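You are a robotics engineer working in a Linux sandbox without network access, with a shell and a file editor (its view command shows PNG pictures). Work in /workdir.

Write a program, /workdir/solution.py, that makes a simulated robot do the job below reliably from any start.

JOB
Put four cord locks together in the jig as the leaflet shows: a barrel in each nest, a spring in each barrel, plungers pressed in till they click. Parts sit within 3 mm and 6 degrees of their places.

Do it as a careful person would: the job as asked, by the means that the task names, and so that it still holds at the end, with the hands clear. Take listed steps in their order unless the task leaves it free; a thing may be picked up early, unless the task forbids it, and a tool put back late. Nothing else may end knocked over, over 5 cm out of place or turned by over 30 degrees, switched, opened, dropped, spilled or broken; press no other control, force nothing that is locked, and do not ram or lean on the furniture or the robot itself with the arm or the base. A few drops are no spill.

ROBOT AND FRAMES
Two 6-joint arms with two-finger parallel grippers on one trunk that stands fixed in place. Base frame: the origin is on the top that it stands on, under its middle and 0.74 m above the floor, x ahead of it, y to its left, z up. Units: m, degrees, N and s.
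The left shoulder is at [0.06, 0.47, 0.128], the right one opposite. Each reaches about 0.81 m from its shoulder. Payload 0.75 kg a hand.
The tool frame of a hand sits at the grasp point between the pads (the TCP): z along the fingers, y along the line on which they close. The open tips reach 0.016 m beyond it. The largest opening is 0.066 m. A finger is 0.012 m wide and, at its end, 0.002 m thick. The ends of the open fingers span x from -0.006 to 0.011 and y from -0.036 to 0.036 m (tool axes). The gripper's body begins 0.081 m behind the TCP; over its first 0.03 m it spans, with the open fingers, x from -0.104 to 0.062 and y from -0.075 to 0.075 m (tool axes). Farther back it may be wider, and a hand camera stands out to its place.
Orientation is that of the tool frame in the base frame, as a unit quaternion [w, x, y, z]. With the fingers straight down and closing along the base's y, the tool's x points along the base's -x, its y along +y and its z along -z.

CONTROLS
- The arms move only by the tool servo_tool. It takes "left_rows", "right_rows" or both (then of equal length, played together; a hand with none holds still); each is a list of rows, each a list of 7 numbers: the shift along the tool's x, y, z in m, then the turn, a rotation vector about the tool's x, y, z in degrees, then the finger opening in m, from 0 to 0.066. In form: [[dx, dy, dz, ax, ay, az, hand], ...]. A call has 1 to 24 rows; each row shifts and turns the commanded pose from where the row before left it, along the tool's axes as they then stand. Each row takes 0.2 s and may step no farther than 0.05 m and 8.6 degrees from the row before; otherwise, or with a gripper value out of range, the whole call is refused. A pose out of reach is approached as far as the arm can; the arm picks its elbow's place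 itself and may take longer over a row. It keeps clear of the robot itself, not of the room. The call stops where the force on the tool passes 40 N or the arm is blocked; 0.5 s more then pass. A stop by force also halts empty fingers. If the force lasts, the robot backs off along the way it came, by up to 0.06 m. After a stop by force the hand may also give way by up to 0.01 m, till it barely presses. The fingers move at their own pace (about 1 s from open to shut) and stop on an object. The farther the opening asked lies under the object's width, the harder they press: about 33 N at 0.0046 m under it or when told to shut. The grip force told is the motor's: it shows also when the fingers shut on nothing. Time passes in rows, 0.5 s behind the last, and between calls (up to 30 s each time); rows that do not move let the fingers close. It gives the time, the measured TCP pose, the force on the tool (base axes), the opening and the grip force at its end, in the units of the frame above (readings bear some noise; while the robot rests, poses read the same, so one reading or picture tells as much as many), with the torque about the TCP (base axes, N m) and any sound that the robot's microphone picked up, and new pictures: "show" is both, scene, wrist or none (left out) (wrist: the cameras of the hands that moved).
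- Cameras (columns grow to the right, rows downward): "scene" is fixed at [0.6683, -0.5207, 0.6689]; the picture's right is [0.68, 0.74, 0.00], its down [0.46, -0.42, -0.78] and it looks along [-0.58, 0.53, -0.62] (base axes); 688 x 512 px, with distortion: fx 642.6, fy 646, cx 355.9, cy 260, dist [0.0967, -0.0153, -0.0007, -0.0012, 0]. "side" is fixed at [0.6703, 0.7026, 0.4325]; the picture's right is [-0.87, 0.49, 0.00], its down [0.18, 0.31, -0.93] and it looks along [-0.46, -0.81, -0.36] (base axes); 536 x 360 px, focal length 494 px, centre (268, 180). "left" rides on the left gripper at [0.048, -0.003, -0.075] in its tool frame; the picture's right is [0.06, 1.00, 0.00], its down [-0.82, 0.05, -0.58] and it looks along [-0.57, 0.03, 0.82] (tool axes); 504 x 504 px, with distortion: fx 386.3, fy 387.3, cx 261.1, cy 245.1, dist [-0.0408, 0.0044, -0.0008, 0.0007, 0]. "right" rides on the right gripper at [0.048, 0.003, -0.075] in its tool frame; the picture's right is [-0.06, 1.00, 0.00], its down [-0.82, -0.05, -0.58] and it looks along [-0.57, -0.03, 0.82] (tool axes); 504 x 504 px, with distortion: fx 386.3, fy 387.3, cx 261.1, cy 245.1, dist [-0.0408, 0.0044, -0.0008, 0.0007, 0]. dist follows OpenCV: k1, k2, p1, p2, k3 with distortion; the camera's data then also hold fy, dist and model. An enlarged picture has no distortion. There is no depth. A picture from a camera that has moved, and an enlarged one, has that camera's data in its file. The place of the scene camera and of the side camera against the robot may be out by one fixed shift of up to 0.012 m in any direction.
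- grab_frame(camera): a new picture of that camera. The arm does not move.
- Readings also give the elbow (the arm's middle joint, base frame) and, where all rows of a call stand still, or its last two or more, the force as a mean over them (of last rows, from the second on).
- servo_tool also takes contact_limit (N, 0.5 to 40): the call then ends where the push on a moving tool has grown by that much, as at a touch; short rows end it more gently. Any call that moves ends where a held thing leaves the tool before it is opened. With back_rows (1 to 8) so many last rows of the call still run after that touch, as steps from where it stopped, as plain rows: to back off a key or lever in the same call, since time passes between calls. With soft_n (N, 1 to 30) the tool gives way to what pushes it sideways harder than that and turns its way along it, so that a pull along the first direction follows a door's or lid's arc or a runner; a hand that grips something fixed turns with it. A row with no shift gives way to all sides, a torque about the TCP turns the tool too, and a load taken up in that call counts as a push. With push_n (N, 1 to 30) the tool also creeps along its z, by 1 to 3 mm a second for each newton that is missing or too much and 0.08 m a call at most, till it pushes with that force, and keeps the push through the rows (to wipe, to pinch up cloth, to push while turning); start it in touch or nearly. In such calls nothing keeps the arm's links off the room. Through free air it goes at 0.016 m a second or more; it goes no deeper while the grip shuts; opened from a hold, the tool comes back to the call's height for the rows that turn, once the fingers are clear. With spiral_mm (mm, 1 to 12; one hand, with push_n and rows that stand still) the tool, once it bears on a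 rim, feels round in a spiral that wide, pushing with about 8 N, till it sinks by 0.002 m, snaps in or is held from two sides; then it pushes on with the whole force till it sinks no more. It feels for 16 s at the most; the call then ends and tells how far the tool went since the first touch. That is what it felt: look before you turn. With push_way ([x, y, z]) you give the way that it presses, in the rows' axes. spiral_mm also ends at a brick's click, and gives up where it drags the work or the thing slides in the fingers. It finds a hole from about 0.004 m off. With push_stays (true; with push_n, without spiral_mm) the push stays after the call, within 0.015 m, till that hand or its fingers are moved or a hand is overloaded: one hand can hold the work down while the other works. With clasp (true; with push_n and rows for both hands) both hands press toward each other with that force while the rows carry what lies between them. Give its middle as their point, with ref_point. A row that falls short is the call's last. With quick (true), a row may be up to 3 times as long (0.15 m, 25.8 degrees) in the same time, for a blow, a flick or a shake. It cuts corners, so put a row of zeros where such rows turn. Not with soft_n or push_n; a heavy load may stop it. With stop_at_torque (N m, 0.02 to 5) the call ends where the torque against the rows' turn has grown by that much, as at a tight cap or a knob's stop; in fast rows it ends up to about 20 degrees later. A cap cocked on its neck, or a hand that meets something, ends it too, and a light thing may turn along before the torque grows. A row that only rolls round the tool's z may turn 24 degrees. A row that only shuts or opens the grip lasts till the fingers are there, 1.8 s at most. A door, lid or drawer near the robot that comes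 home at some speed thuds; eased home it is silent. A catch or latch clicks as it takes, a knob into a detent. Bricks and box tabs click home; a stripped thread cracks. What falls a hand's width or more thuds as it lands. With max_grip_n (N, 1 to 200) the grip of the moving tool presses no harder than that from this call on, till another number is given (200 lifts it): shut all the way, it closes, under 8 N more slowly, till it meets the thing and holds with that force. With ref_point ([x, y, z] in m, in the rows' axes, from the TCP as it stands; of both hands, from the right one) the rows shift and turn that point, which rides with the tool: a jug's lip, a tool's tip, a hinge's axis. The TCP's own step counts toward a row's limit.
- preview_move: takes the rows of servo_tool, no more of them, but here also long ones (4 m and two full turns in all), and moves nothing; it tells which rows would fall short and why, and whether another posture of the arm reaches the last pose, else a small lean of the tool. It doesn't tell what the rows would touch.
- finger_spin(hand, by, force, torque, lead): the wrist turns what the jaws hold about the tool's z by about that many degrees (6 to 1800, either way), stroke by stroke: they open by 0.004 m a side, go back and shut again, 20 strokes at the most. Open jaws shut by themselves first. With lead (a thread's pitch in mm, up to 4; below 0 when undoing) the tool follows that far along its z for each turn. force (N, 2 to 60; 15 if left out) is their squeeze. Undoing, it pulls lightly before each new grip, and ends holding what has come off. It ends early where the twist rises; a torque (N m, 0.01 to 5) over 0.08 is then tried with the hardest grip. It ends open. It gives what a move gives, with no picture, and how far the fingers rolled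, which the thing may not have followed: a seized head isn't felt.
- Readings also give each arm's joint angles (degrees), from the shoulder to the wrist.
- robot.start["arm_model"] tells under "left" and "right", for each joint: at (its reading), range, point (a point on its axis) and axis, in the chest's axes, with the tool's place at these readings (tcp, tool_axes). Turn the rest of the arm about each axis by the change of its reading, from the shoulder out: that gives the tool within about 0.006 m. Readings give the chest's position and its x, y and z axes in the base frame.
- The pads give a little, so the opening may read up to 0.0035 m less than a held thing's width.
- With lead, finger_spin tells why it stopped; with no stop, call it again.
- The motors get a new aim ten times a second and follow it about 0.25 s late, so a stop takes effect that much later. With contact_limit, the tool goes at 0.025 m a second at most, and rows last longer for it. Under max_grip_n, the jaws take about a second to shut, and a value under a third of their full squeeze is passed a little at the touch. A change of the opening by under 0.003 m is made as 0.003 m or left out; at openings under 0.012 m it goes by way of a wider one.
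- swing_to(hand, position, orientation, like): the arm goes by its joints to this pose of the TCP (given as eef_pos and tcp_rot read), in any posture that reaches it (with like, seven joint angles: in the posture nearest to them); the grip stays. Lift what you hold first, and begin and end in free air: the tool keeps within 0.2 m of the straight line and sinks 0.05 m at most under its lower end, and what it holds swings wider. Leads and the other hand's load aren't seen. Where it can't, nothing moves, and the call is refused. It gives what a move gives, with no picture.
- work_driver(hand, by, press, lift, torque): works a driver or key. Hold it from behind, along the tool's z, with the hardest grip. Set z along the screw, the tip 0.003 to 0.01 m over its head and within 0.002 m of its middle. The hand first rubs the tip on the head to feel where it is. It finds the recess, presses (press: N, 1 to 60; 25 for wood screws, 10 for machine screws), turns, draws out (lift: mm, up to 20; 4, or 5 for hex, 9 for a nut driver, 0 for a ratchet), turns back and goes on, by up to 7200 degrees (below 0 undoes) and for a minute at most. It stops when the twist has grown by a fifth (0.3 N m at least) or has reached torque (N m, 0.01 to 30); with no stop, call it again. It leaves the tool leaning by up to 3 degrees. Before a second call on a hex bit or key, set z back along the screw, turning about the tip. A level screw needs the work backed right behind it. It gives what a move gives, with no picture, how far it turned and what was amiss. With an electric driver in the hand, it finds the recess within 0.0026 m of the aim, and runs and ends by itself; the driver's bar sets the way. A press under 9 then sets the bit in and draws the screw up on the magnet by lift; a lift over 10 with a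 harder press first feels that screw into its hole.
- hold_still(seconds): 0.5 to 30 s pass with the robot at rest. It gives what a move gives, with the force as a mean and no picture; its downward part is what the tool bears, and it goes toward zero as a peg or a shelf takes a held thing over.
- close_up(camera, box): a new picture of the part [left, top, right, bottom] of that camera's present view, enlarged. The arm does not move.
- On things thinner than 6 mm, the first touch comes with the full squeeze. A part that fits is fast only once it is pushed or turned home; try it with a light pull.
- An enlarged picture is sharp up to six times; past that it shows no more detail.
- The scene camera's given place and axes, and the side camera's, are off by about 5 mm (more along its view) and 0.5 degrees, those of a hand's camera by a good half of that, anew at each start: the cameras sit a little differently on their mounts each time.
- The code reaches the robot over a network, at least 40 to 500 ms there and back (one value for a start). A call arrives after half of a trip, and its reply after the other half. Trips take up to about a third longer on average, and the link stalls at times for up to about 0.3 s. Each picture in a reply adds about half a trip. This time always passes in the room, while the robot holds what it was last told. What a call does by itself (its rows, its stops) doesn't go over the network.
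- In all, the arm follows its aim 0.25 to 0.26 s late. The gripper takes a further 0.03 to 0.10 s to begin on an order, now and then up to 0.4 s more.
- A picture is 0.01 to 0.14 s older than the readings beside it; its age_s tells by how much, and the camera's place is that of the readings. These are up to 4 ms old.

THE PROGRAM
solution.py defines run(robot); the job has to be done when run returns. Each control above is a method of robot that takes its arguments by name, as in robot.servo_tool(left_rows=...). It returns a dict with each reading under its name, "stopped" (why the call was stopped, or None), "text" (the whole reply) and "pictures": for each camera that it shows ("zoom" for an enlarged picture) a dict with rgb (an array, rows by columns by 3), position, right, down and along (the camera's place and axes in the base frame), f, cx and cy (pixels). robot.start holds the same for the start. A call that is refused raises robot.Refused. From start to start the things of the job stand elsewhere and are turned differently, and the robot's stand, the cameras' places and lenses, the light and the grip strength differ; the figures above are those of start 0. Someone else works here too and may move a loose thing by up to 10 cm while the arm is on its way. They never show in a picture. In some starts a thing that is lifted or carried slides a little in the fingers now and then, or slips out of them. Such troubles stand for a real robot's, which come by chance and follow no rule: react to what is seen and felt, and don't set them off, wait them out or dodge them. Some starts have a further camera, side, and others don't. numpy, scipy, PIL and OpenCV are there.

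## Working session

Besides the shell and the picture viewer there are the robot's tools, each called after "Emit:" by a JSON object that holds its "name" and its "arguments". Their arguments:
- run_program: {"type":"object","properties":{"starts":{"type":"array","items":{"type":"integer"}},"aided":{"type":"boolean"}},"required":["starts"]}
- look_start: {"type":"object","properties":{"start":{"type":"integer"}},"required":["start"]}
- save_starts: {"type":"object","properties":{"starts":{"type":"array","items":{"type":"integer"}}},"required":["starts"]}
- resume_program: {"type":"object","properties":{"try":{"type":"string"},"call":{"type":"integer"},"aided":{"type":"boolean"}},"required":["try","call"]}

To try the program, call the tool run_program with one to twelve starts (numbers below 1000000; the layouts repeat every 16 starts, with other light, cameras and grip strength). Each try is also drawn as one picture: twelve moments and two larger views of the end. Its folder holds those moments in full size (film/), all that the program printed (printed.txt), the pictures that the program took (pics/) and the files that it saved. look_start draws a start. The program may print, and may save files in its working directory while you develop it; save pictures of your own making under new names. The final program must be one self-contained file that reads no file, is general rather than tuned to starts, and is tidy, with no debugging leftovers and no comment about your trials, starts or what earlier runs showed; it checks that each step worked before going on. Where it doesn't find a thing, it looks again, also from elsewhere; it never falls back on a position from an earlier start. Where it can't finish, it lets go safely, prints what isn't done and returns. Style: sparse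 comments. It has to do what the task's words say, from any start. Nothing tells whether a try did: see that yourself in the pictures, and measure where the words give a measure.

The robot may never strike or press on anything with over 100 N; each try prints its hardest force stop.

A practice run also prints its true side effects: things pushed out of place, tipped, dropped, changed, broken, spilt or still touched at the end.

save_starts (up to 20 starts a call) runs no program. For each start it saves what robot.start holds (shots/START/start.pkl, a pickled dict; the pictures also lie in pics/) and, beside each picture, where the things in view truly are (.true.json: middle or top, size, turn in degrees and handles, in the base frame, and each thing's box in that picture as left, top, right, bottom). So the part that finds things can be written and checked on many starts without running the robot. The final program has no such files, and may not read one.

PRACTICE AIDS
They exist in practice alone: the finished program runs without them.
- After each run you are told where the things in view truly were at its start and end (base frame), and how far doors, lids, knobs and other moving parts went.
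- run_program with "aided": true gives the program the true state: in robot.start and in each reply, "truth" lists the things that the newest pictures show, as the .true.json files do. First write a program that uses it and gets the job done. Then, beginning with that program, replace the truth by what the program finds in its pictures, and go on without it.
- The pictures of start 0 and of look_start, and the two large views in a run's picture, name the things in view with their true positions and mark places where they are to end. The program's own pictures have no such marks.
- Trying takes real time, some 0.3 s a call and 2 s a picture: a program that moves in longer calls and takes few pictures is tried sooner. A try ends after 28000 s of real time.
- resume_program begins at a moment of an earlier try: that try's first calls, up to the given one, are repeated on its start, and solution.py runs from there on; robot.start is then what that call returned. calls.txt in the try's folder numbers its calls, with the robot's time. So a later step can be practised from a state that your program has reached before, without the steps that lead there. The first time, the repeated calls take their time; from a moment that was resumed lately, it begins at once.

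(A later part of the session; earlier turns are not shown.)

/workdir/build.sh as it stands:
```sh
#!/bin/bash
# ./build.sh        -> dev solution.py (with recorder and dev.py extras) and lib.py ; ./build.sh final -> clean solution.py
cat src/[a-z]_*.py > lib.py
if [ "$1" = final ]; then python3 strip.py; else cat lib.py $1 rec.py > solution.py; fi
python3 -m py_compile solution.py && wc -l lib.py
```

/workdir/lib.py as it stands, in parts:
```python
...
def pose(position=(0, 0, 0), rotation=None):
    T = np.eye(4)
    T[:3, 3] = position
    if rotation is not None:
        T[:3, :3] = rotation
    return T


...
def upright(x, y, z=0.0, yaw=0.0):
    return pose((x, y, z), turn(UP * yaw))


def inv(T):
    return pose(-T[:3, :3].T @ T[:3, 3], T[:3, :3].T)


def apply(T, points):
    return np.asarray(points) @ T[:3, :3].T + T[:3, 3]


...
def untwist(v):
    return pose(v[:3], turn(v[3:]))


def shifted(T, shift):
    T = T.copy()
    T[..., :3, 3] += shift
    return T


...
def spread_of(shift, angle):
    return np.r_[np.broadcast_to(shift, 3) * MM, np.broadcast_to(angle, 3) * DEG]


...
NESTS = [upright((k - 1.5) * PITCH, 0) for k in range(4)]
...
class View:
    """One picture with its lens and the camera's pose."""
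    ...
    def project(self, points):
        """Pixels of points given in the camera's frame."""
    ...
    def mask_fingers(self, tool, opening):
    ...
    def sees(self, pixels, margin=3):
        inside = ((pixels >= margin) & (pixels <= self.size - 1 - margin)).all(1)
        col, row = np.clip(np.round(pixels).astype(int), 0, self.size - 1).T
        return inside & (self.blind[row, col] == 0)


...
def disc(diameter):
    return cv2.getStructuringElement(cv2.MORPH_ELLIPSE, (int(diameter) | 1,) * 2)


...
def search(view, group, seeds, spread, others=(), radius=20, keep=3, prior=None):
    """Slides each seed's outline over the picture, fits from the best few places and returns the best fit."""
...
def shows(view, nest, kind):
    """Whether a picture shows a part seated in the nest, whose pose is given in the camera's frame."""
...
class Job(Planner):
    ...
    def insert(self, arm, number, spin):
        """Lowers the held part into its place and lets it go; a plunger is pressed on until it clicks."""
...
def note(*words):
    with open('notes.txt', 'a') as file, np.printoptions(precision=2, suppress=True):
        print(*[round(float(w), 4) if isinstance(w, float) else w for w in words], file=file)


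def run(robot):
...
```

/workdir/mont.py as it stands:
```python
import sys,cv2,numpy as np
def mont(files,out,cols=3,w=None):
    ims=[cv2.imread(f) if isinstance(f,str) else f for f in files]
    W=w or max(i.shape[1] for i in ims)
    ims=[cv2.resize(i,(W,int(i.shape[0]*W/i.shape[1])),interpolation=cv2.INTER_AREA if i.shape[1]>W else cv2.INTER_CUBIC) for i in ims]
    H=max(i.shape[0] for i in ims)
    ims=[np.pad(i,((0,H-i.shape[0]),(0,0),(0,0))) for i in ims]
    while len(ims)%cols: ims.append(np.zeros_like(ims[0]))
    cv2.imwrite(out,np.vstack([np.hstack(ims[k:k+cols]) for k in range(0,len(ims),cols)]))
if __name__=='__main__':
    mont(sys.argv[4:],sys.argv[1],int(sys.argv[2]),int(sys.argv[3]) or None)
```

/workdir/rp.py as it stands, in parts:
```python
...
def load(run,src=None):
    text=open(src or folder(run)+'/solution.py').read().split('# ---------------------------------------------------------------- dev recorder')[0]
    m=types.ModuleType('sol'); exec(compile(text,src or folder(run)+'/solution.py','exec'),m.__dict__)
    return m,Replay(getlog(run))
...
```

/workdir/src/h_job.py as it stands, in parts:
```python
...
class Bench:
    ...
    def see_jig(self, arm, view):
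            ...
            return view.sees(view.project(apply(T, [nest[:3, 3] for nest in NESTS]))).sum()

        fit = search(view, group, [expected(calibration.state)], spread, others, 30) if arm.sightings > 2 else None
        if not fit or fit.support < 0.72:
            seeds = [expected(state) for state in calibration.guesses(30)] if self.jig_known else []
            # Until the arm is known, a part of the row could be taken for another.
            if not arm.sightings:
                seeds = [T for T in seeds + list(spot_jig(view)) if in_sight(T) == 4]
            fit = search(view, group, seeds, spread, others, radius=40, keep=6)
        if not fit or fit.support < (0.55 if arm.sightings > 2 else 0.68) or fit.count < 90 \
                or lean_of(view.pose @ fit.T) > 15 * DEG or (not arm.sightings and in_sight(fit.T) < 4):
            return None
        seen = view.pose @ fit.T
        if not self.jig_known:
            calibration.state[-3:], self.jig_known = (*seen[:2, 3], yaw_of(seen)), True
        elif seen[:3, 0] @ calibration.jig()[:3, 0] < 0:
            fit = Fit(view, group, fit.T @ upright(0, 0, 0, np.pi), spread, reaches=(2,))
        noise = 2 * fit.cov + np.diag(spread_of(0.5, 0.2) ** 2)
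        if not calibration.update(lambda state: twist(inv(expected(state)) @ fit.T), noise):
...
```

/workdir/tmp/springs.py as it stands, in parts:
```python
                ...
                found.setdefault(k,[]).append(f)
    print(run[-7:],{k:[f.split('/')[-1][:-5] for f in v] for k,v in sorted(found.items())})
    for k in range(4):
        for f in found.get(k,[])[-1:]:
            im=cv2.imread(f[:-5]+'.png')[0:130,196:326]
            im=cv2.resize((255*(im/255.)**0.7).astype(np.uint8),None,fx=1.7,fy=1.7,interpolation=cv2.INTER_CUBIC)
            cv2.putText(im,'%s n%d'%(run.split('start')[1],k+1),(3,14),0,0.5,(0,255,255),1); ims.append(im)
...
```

View /workdir/tmp/o.png

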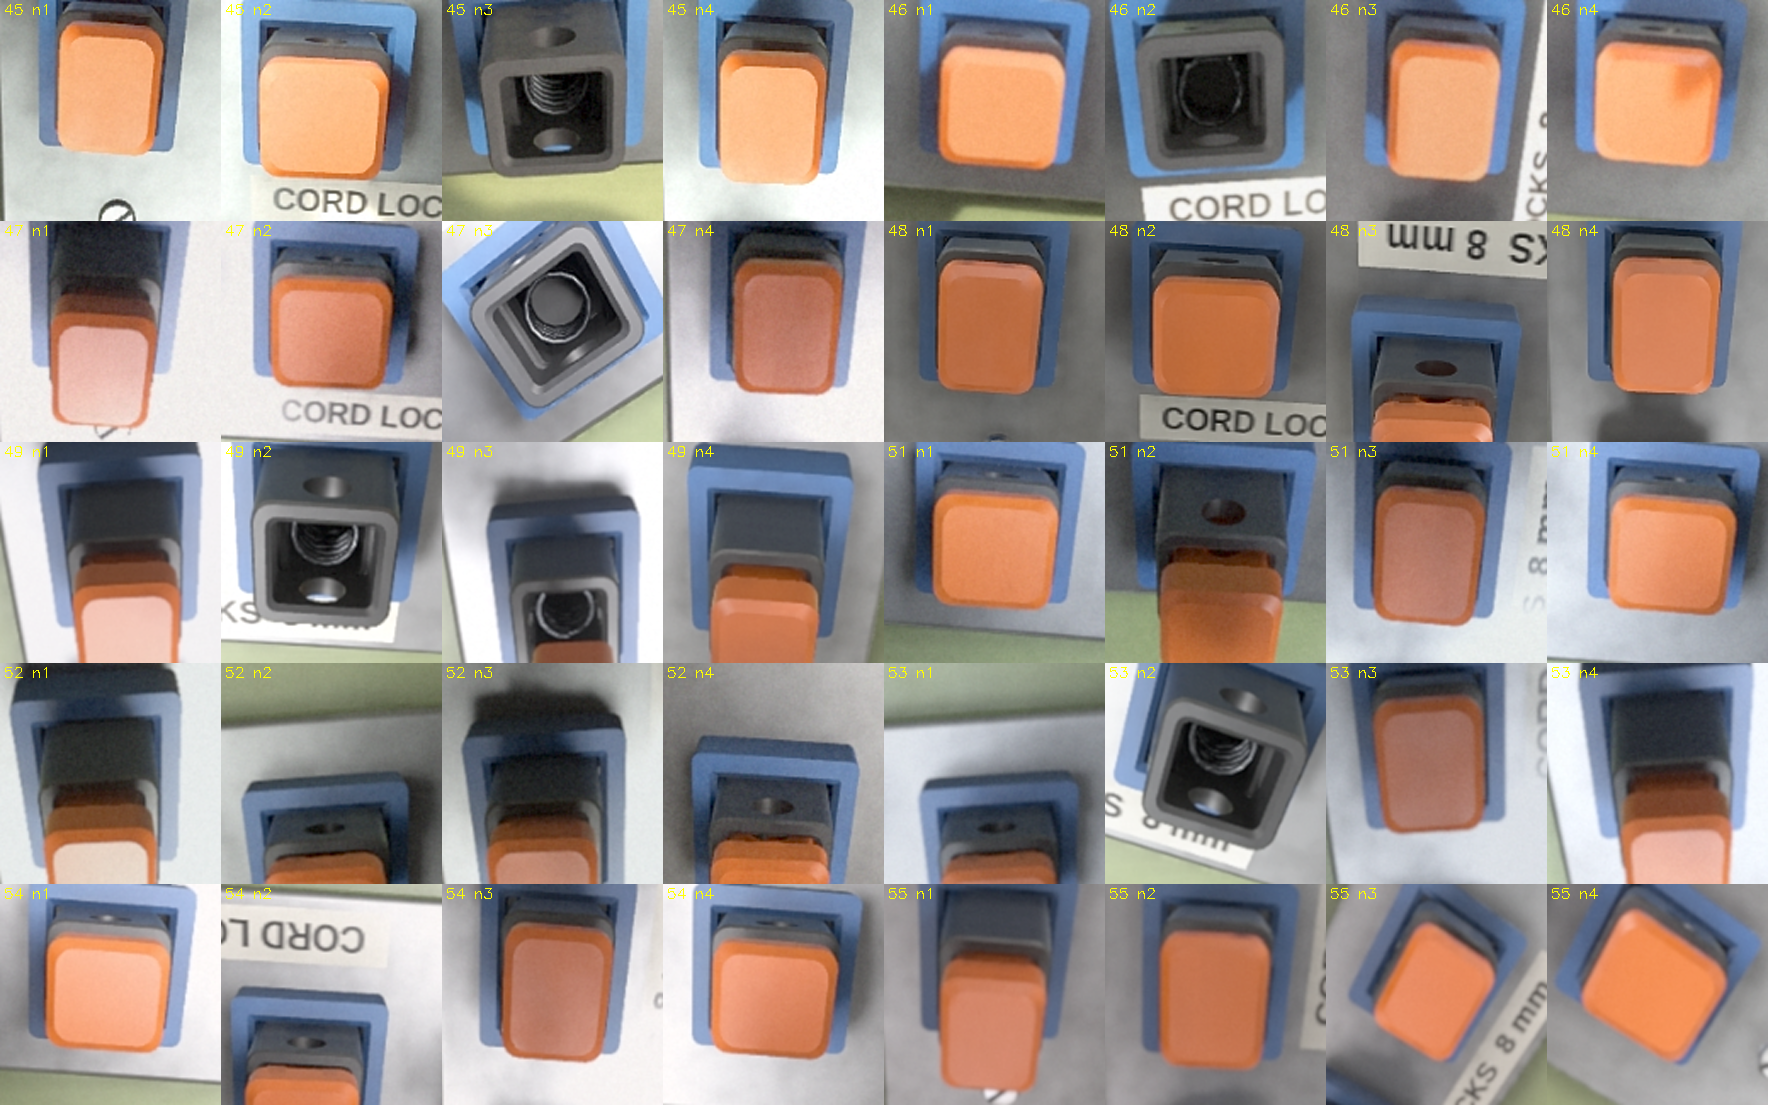

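View /workdir/runs/034_start52/film.png

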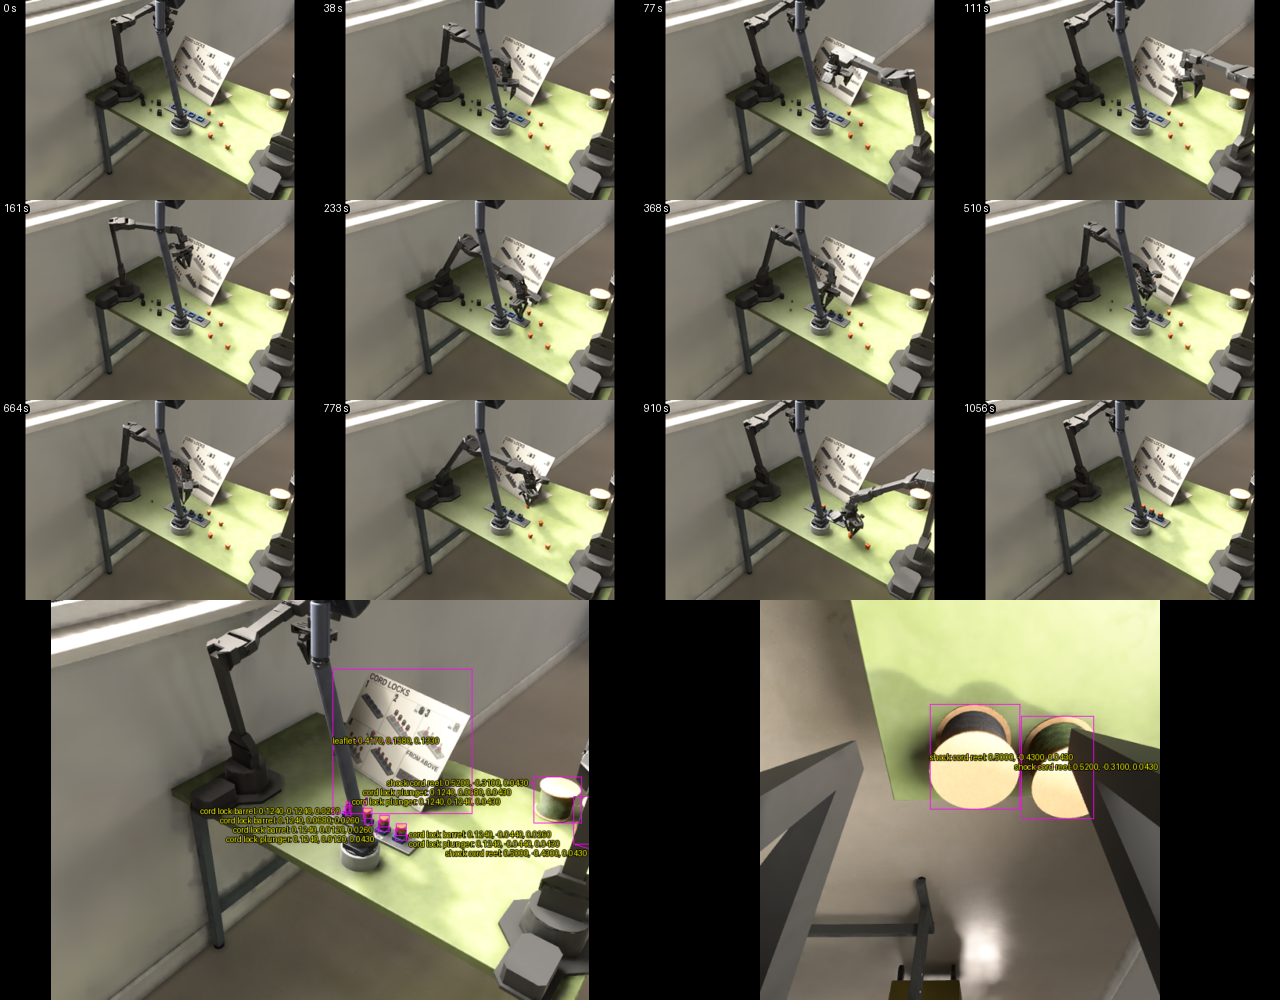

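```bash
cd /workdir && python3 - <<'EOF'
s=open('tmp/springs.py').read()
s=s.replace("""        for f in found.get(k,[])[-1:]:
""","""        def orange(f):
            im=cv2.imread(f[:-5]+'.png')[0:260,150:370].astype(float); return ((im[...,2]>1.35*im[...,1])&(im[...,2]>90)).mean()>0.004
        for f in [f for f in found.get(k,[]) if not orange(f)][-1:]:
""").replace("[0:130,196:326]","[0:150,186:336]").replace("fx=1.7,fy=1.7","fx=1.47,fy=1.47").replace("    print(run[-7:]","    0 and print(run[-7:]")
open('tmp/springs.py','w').write(s)
EOF
./py tmp/springs.py 034
```

```text
(no output)
```

View /workdir/tmp/o.png

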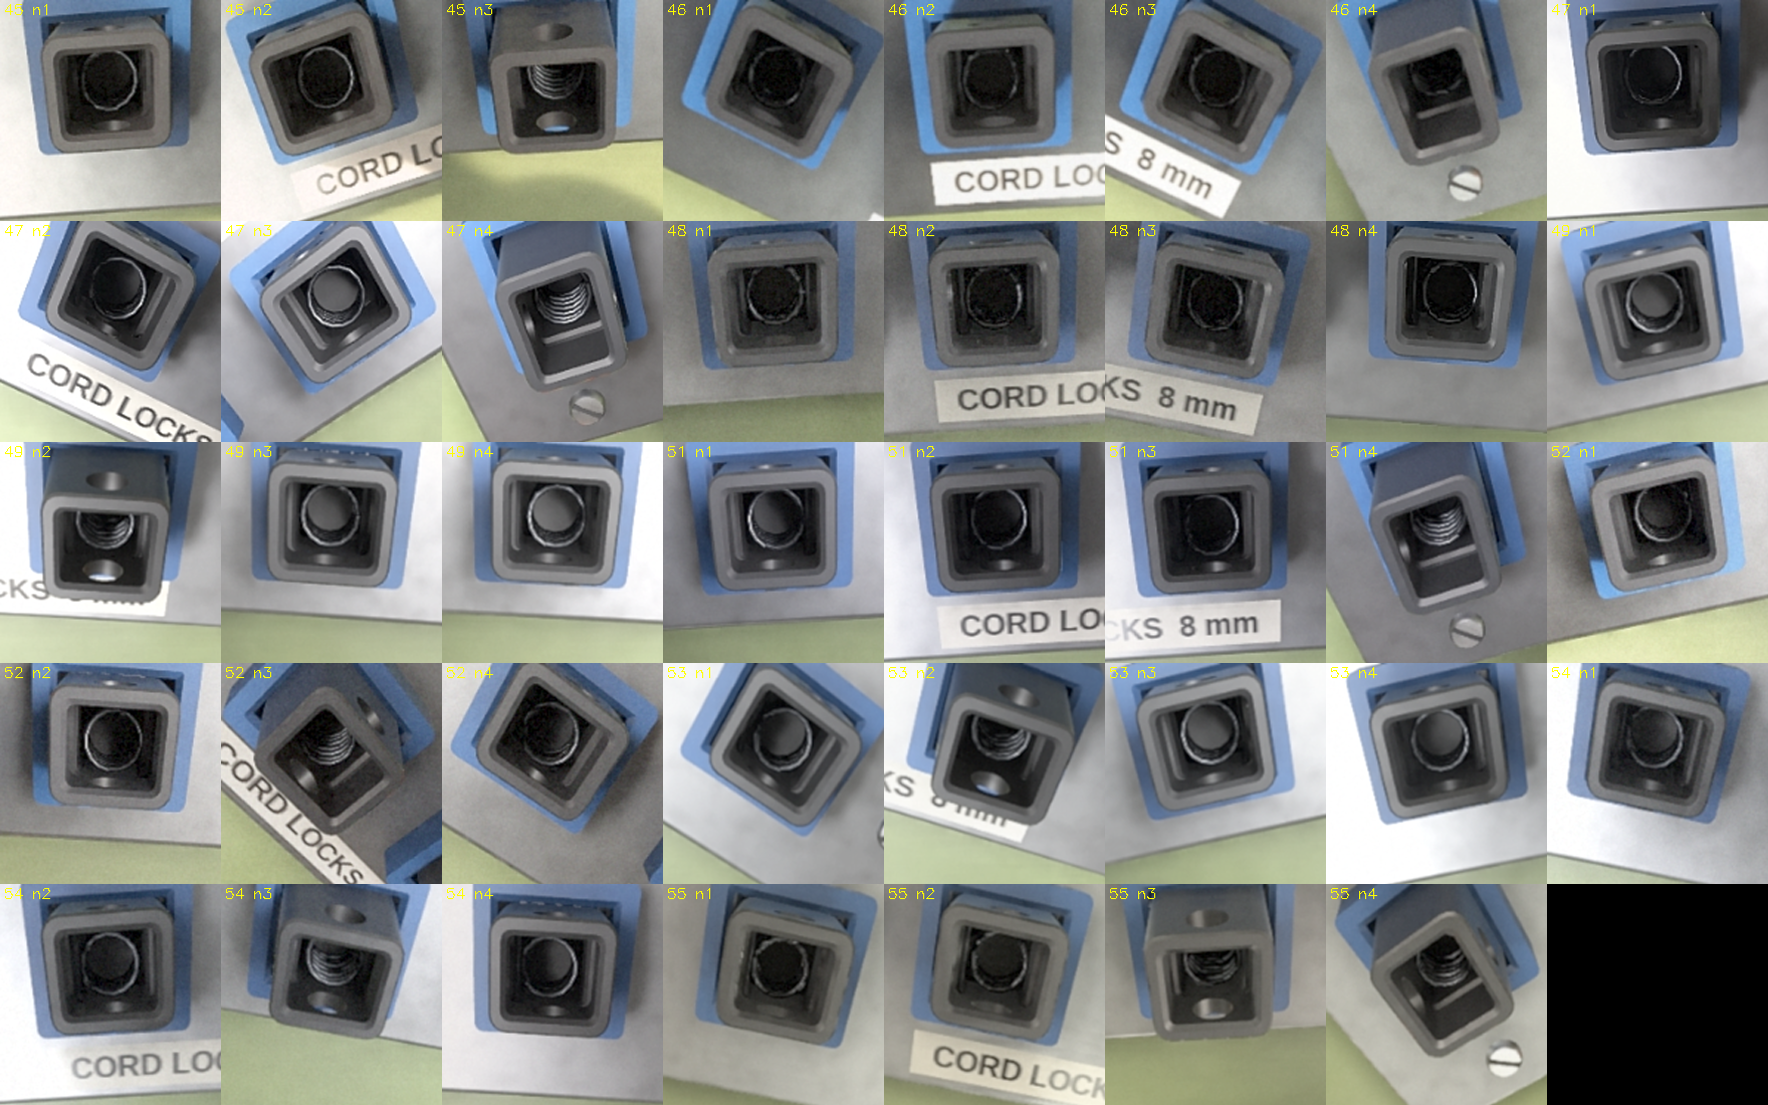

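```bash
cd /workdir; cat > tmp/pl.py <<'EOF'
import sys,glob,json,cv2,numpy as np
sys.path.insert(0,'/workdir')
import lib as m
from mont import mont
m.note=lambda *a: print('      ',*[round(float(x),2) if isinstance(x,float) else x for x in a])
run='/workdir/runs/034_start55'; ims=[]
jig=m.upright(0.126,0.010,0.01,np.pi/2)
for n in (624,625,628,631,636,637,640,643,644,647):
    f=glob.glob(run+'/pics/%d_*.json'%n)[0]; d=json.load(open(f)); d['rgb']=cv2.imread(f[:-5]+'.png')[...,::-1]
    v=m.View(d)
    mount=m.pose((0.048,-0.003,-0.075),np.array([[0.06,1,0],[-0.82,0.05,-0.58],[-0.57,0.03,0.82]]).T)
    v.mask_fingers(m.inv(mount),0.033)
    group=[(m.NEST,x) for x in m.NESTS]+[(k.shape,m.shifted(x,m.UP*k.seat)) for x in m.NESTS for k in (m.BARREL,m.PLUNGER)]
    rng=np.random.default_rng(0)
    fit=m.search(v,group,[m.inv(v.pose)@jig@m.untwist(rng.normal(size=6)*m.spread_of(4,1.5)) for _ in range(20)],m.spread_of(10,3),radius=40,keep=8)
    print(n,'jig %.2f %d'%(fit.support,fit.count))
    for k in range(4):
        if v.sees(v.project(m.apply(fit.T@m.NESTS[k],[(0,0,0.045)])))[0]: print('   nest',k+1,m.shows(v,fit.T@m.NESTS[k],m.PLUNGER))
    im=cv2.imread(f[:-5]+'.png'); cv2.putText(im,str(n),(3,24),0,0.9,(0,255,255),2); ims.append(im)
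mont(ims,'/workdir/tmp/o.png',5,350)
EOF
./py tmp/pl.py; for r in runs/02[379]_*; do echo -n "$r: "; grep "seated plunger" $r/notes.txt | awk '{printf "%.2f/%d ", $3, $4}'; echo; done
```

```text
624 jig 0.60 298
          seated plunger 0.59 145
   nest 1 True
625 jig 0.58 294
          seated plunger 0.64 147
   nest 1 True
628 jig 0.28 379
          seated plunger 0.33 69
   nest 3 False
631 jig 0.49 558
          seated plunger 0.46 136
   nest 2 True
636 jig 0.61 581
          seated plunger 0.62 116
   nest 1 True
          seated plunger 0.63 153
   nest 2 True
637 jig 0.60 581
          seated plunger 0.63 116
   nest 1 True
          seated plunger 0.63 153
   nest 2 True
640 jig 0.26 1045
          seated plunger 0.14 185
   nest 2 False
          seated plunger 0.45 166
   nest 3 False
          seated plunger 0.31 162
   nest 4 False
643 jig 0.41 546
          seated plunger 0.44 137
   nest 3 False
644 jig 0.41 547
          seated plunger 0.44 137
   nest 3 False
647 jig 0.44 338
          seated plunger 0.5 167
   nest 4 True
runs/023_start32: 0.70/136 0.65/135 0.65/142 0.74/146 0.00/0 0.77/150 0.00/0 0.77/156 0.64/160 0.00/0 0.77/150 
runs/023_start35: 0.63/138 0.68/155 0.74/125 0.80/114 0.00/0 0.70/154 0.60/161 0.00/0 0.69/149 0.00/0 0.69/155 
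runs/023_start37: 0.71/128 0.64/129 0.53/131 0.57/135 0.59/136 0.76/142 0.00/0 0.75/153 0.71/116 
runs/023_start38: 
runs/023_start39: 0.66/143 0.63/130 0.63/127 0.61/133 0.00/0 0.66/153 0.00/0 0.70/153 0.59/161 0.00/0 0.69/151 
runs/023_start40: 0.74/136 0.69/132 0.61/137 0.70/151 0.72/151 0.65/165 0.00/0 0.75/147 0.75/114 
runs/023_start41: 0.69/149 0.61/146 0.68/156 0.66/142 0.65/142 0.71/92 0.75/73 0.83/55 0.79/67 
runs/023_start42: 0.61/149 0.54/141 0.59/148 0.54/155 0.00/0 0.66/145 0.00/0 0.67/157 0.56/160 0.00/0 0.73/136 
runs/023_start43: 0.72/150 0.78/139 0.72/143 0.67/153 0.00/0 0.74/148 0.00/0 0.80/154 0.71/161 0.00/0 0.84/151 
runs/023_start44: 0.62/148 0.63/135 0.65/131 0.76/127 0.77/127 0.68/112 0.68/89 0.67/75 
runs/027_start1000: 0.71/155 0.57/164 0.76/140 0.72/146 0.72/145 0.72/165 0.00/0 0.77/153 0.67/116 
runs/027_start1004: 0.66/141 0.62/155 0.56/152 0.73/146 0.71/144 0.69/117 0.68/92 0.67/66 
runs/027_start1018: 0.74/142 0.62/148 0.62/146 0.72/149 0.00/0 0.72/145 0.00/0 0.78/161 0.65/166 0.00/0 0.68/150 
runs/027_start1023: 0.66/137 0.74/134 0.73/129 0.76/122 0.76/26 0.78/154 0.66/170 0.00/0 0.73/151 0.00/0 0.74/148 
runs/027_start1025: 0.50/155 0.57/143 0.57/136 0.58/136 0.60/136 0.66/144 0.00/0 0.64/152 0.69/116 
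runs/027_start1030: 0.66/138 0.67/128 0.82/124 0.76/118 0.67/52 0.71/154 0.60/168 0.00/0 0.72/151 0.00/0 0.74/151 
runs/027_start1033: 
runs/027_start1050: 0.74/132 0.77/127 0.76/124 0.64/137 0.00/0 0.75/151 0.00/0 0.85/155 0.67/160 0.00/0 0.74/150 
runs/027_start1052: 0.74/129 0.74/134 0.80/127 0.73/124 0.73/124 0.74/114 0.82/94 0.83/20 0.83/64 
runs/027_start38: 0.71/135 0.60/136 0.77/129 0.41/105 0.47/148 0.54/135 0.46/150 0.70/20 0.39/151 0.53/133 0.48/150 0.53/164 0.57/123 0.50/163 0.47/142 0.46/124 0.43/147 0.43/153 0.64/134 0.46/144 0.45/149 0.60/134 0.47/150 0.47/148 0.54/123 0.44/149 0.45/148 0.48/135 0.46/150 
runs/029_start1009: 0.71/134 0.60/148 0.62/144 0.66/140 0.66/139 0.69/118 0.71/90 0.72/80 
runs/029_start1023: 0.69/141 0.73/131 0.75/132 0.64/139 0.00/0 0.75/149 0.00/0 0.77/155 0.66/160 0.00/0 0.71/149 
runs/029_start1033: 0.70/137 0.70/142 0.65/151 0.70/132 0.70/132 0.72/111 0.75/89 0.77/76 
runs/029_start38: 0.69/143 0.63/136 0.81/135 0.73/127 0.00/0 0.78/145 0.62/164 0.00/0 0.73/154 0.00/0 0.69/156 
```

View /workdir/tmp/o.png

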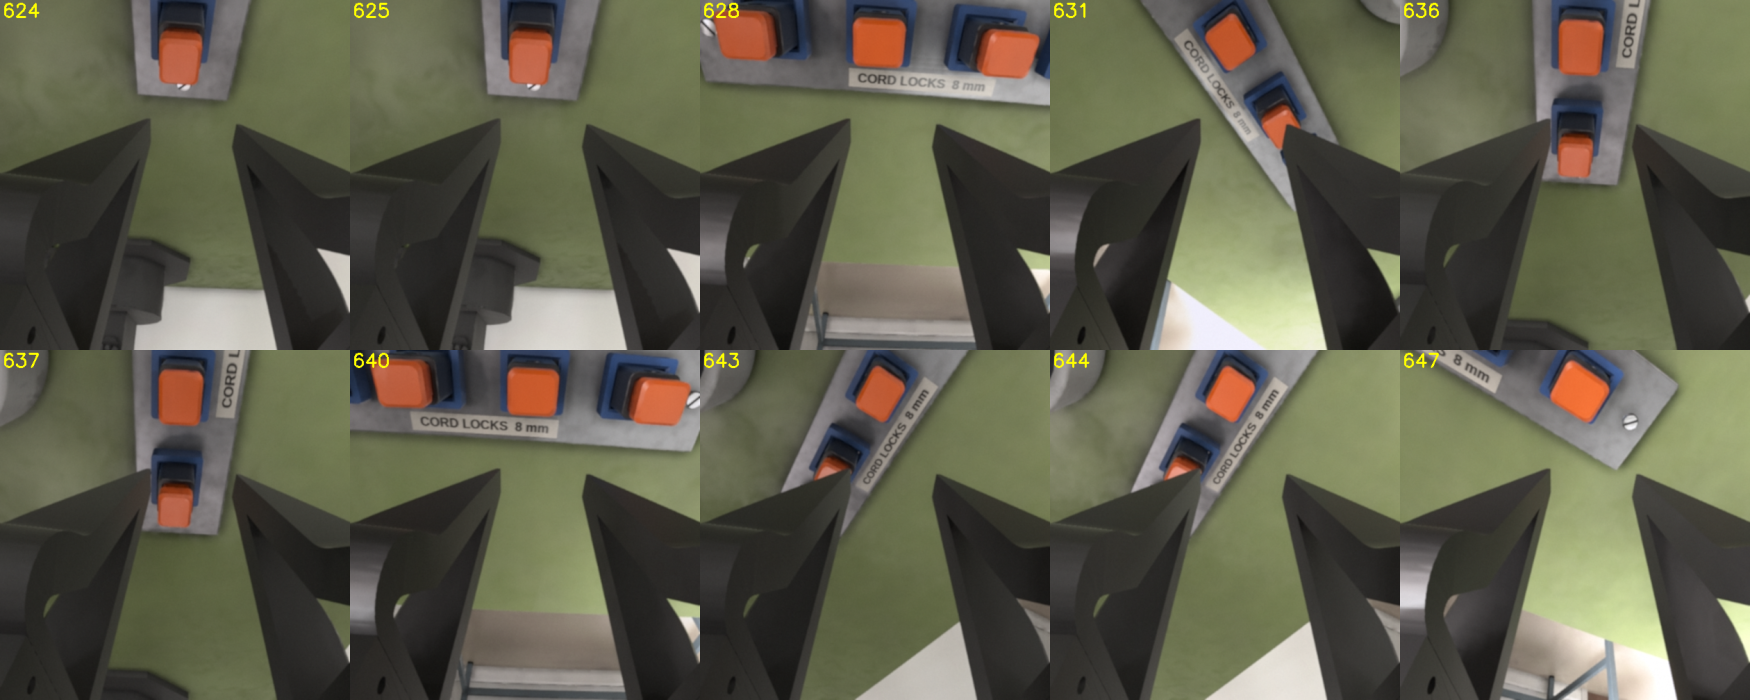

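```bash
cd /workdir && ls shots | wc -l; cat > tmp/sharp.py <<'EOF'
import sys,glob,pickle,cv2,numpy as np,json
sys.path.insert(0,'/workdir')
import lib as m
def measure(pic):
    v=m.View(pic)
    g=v.rgb[...,1].astype(np.float32)
    # edge width at the finger outlines: contrast over steepest slope
    s=cv2.GaussianBlur(g,(0,0),0.5); dx,dy=cv2.Sobel(s,cv2.CV_32F,1,0,scale=1/8),cv2.Sobel(s,cv2.CV_32F,0,1,scale=1/8); mag=np.hypot(dx,dy)
    con=cv2.dilate(s,m.disc(11))-cv2.erode(s,m.disc(11)); top=cv2.dilate(mag,m.disc(5))
    sel=(con>45)&(mag>=top*0.9); sel[:170]=False
    noise=np.median(np.abs(g-cv2.GaussianBlur(g,(0,0),1.5)))
    return np.percentile((con/np.maximum(mag,1e-3))[sel],30),noise,g.mean()
rows=[]
for d in glob.glob('/workdir/shots/*'):
    try: st=pickle.load(open(d+'/start.pkl','rb'))
    except Exception: continue
    for h in('left','right'): rows.append((*measure(st['pictures'][h]),d.split('/')[-1],h))
for r in glob.glob('/workdir/runs/034_*'):
    for h in('left','right'):
        f=sorted(glob.glob(r+'/pics/*_%s.json'%h))[0]; d=json.load(open(f)); d['rgb']=cv2.imread(f[:-5]+'.png')[...,::-1]
        rows.append((*measure(d),'r'+r.split('start')[1],h))
rows.sort(reverse=True)
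print(len(rows),np.percentile([r[0] for r in rows],[0,25,50,75,90,100]).round(2))
for r in rows[:22]: print('%.2f %.2f %3.0f %s %s'%r)
print('noisiest'); 
for r in sorted(rows,key=lambda r:-r[1])[:6]: print('%.2f %.2f %3.0f %s %s'%r)
EOF
./py tmp/sharp.py
```

```text
76
172 [2.19 2.46 2.66 2.85 3.09 3.46]
3.46 1.44 115 1005 left
3.42 1.01 163 1025 right
3.38 0.60 113 r55 left
3.37 0.79 118 5 left
3.35 0.55 108 1011 right
3.33 1.50 165 8 right
3.33 0.97 130 r53 right
3.32 0.57 150 1049 right
3.31 0.57 111 1006 left
3.31 1.02 128 1055 left
3.31 0.95  95 8 left
3.27 0.64  99 1019 right
3.26 0.78 109 1046 right
3.24 1.40 125 1016 left
3.15 0.53 149 9 right
3.12 1.14 106 12 left
3.10 0.69 152 7 left
3.09 0.80 113 1059 left
3.09 0.84 110 1048 left
3.05 1.35 117 r46 left
3.03 0.50 150 1003 right
2.97 0.54 122 1013 left
noisiest
2.73 1.74  98 1052 left
2.51 1.70 127 1041 left
2.74 1.64 110 r47 left
2.42 1.63 146 1016 right
2.81 1.62 109 0 right
2.85 1.57 118 15 left
```

```bash
cd /workdir && python3 - <<'EOF'
p='src/h_job.py'; s=open(p).read()
s=s.replace("""            fit = search(view, group, seeds, spread, others, radius=40, keep=6)
""","""            fit = search(view, group, seeds, spread, others, radius=40, keep=6)
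        note('   jig', arm.name, arm.sightings, fit and fit.support, fit and fit.count, sum(map(len, self.filled)))
""")
open(p,'w').write(s)
EOF
./build.sh
```

```text
1807 lib.py
```

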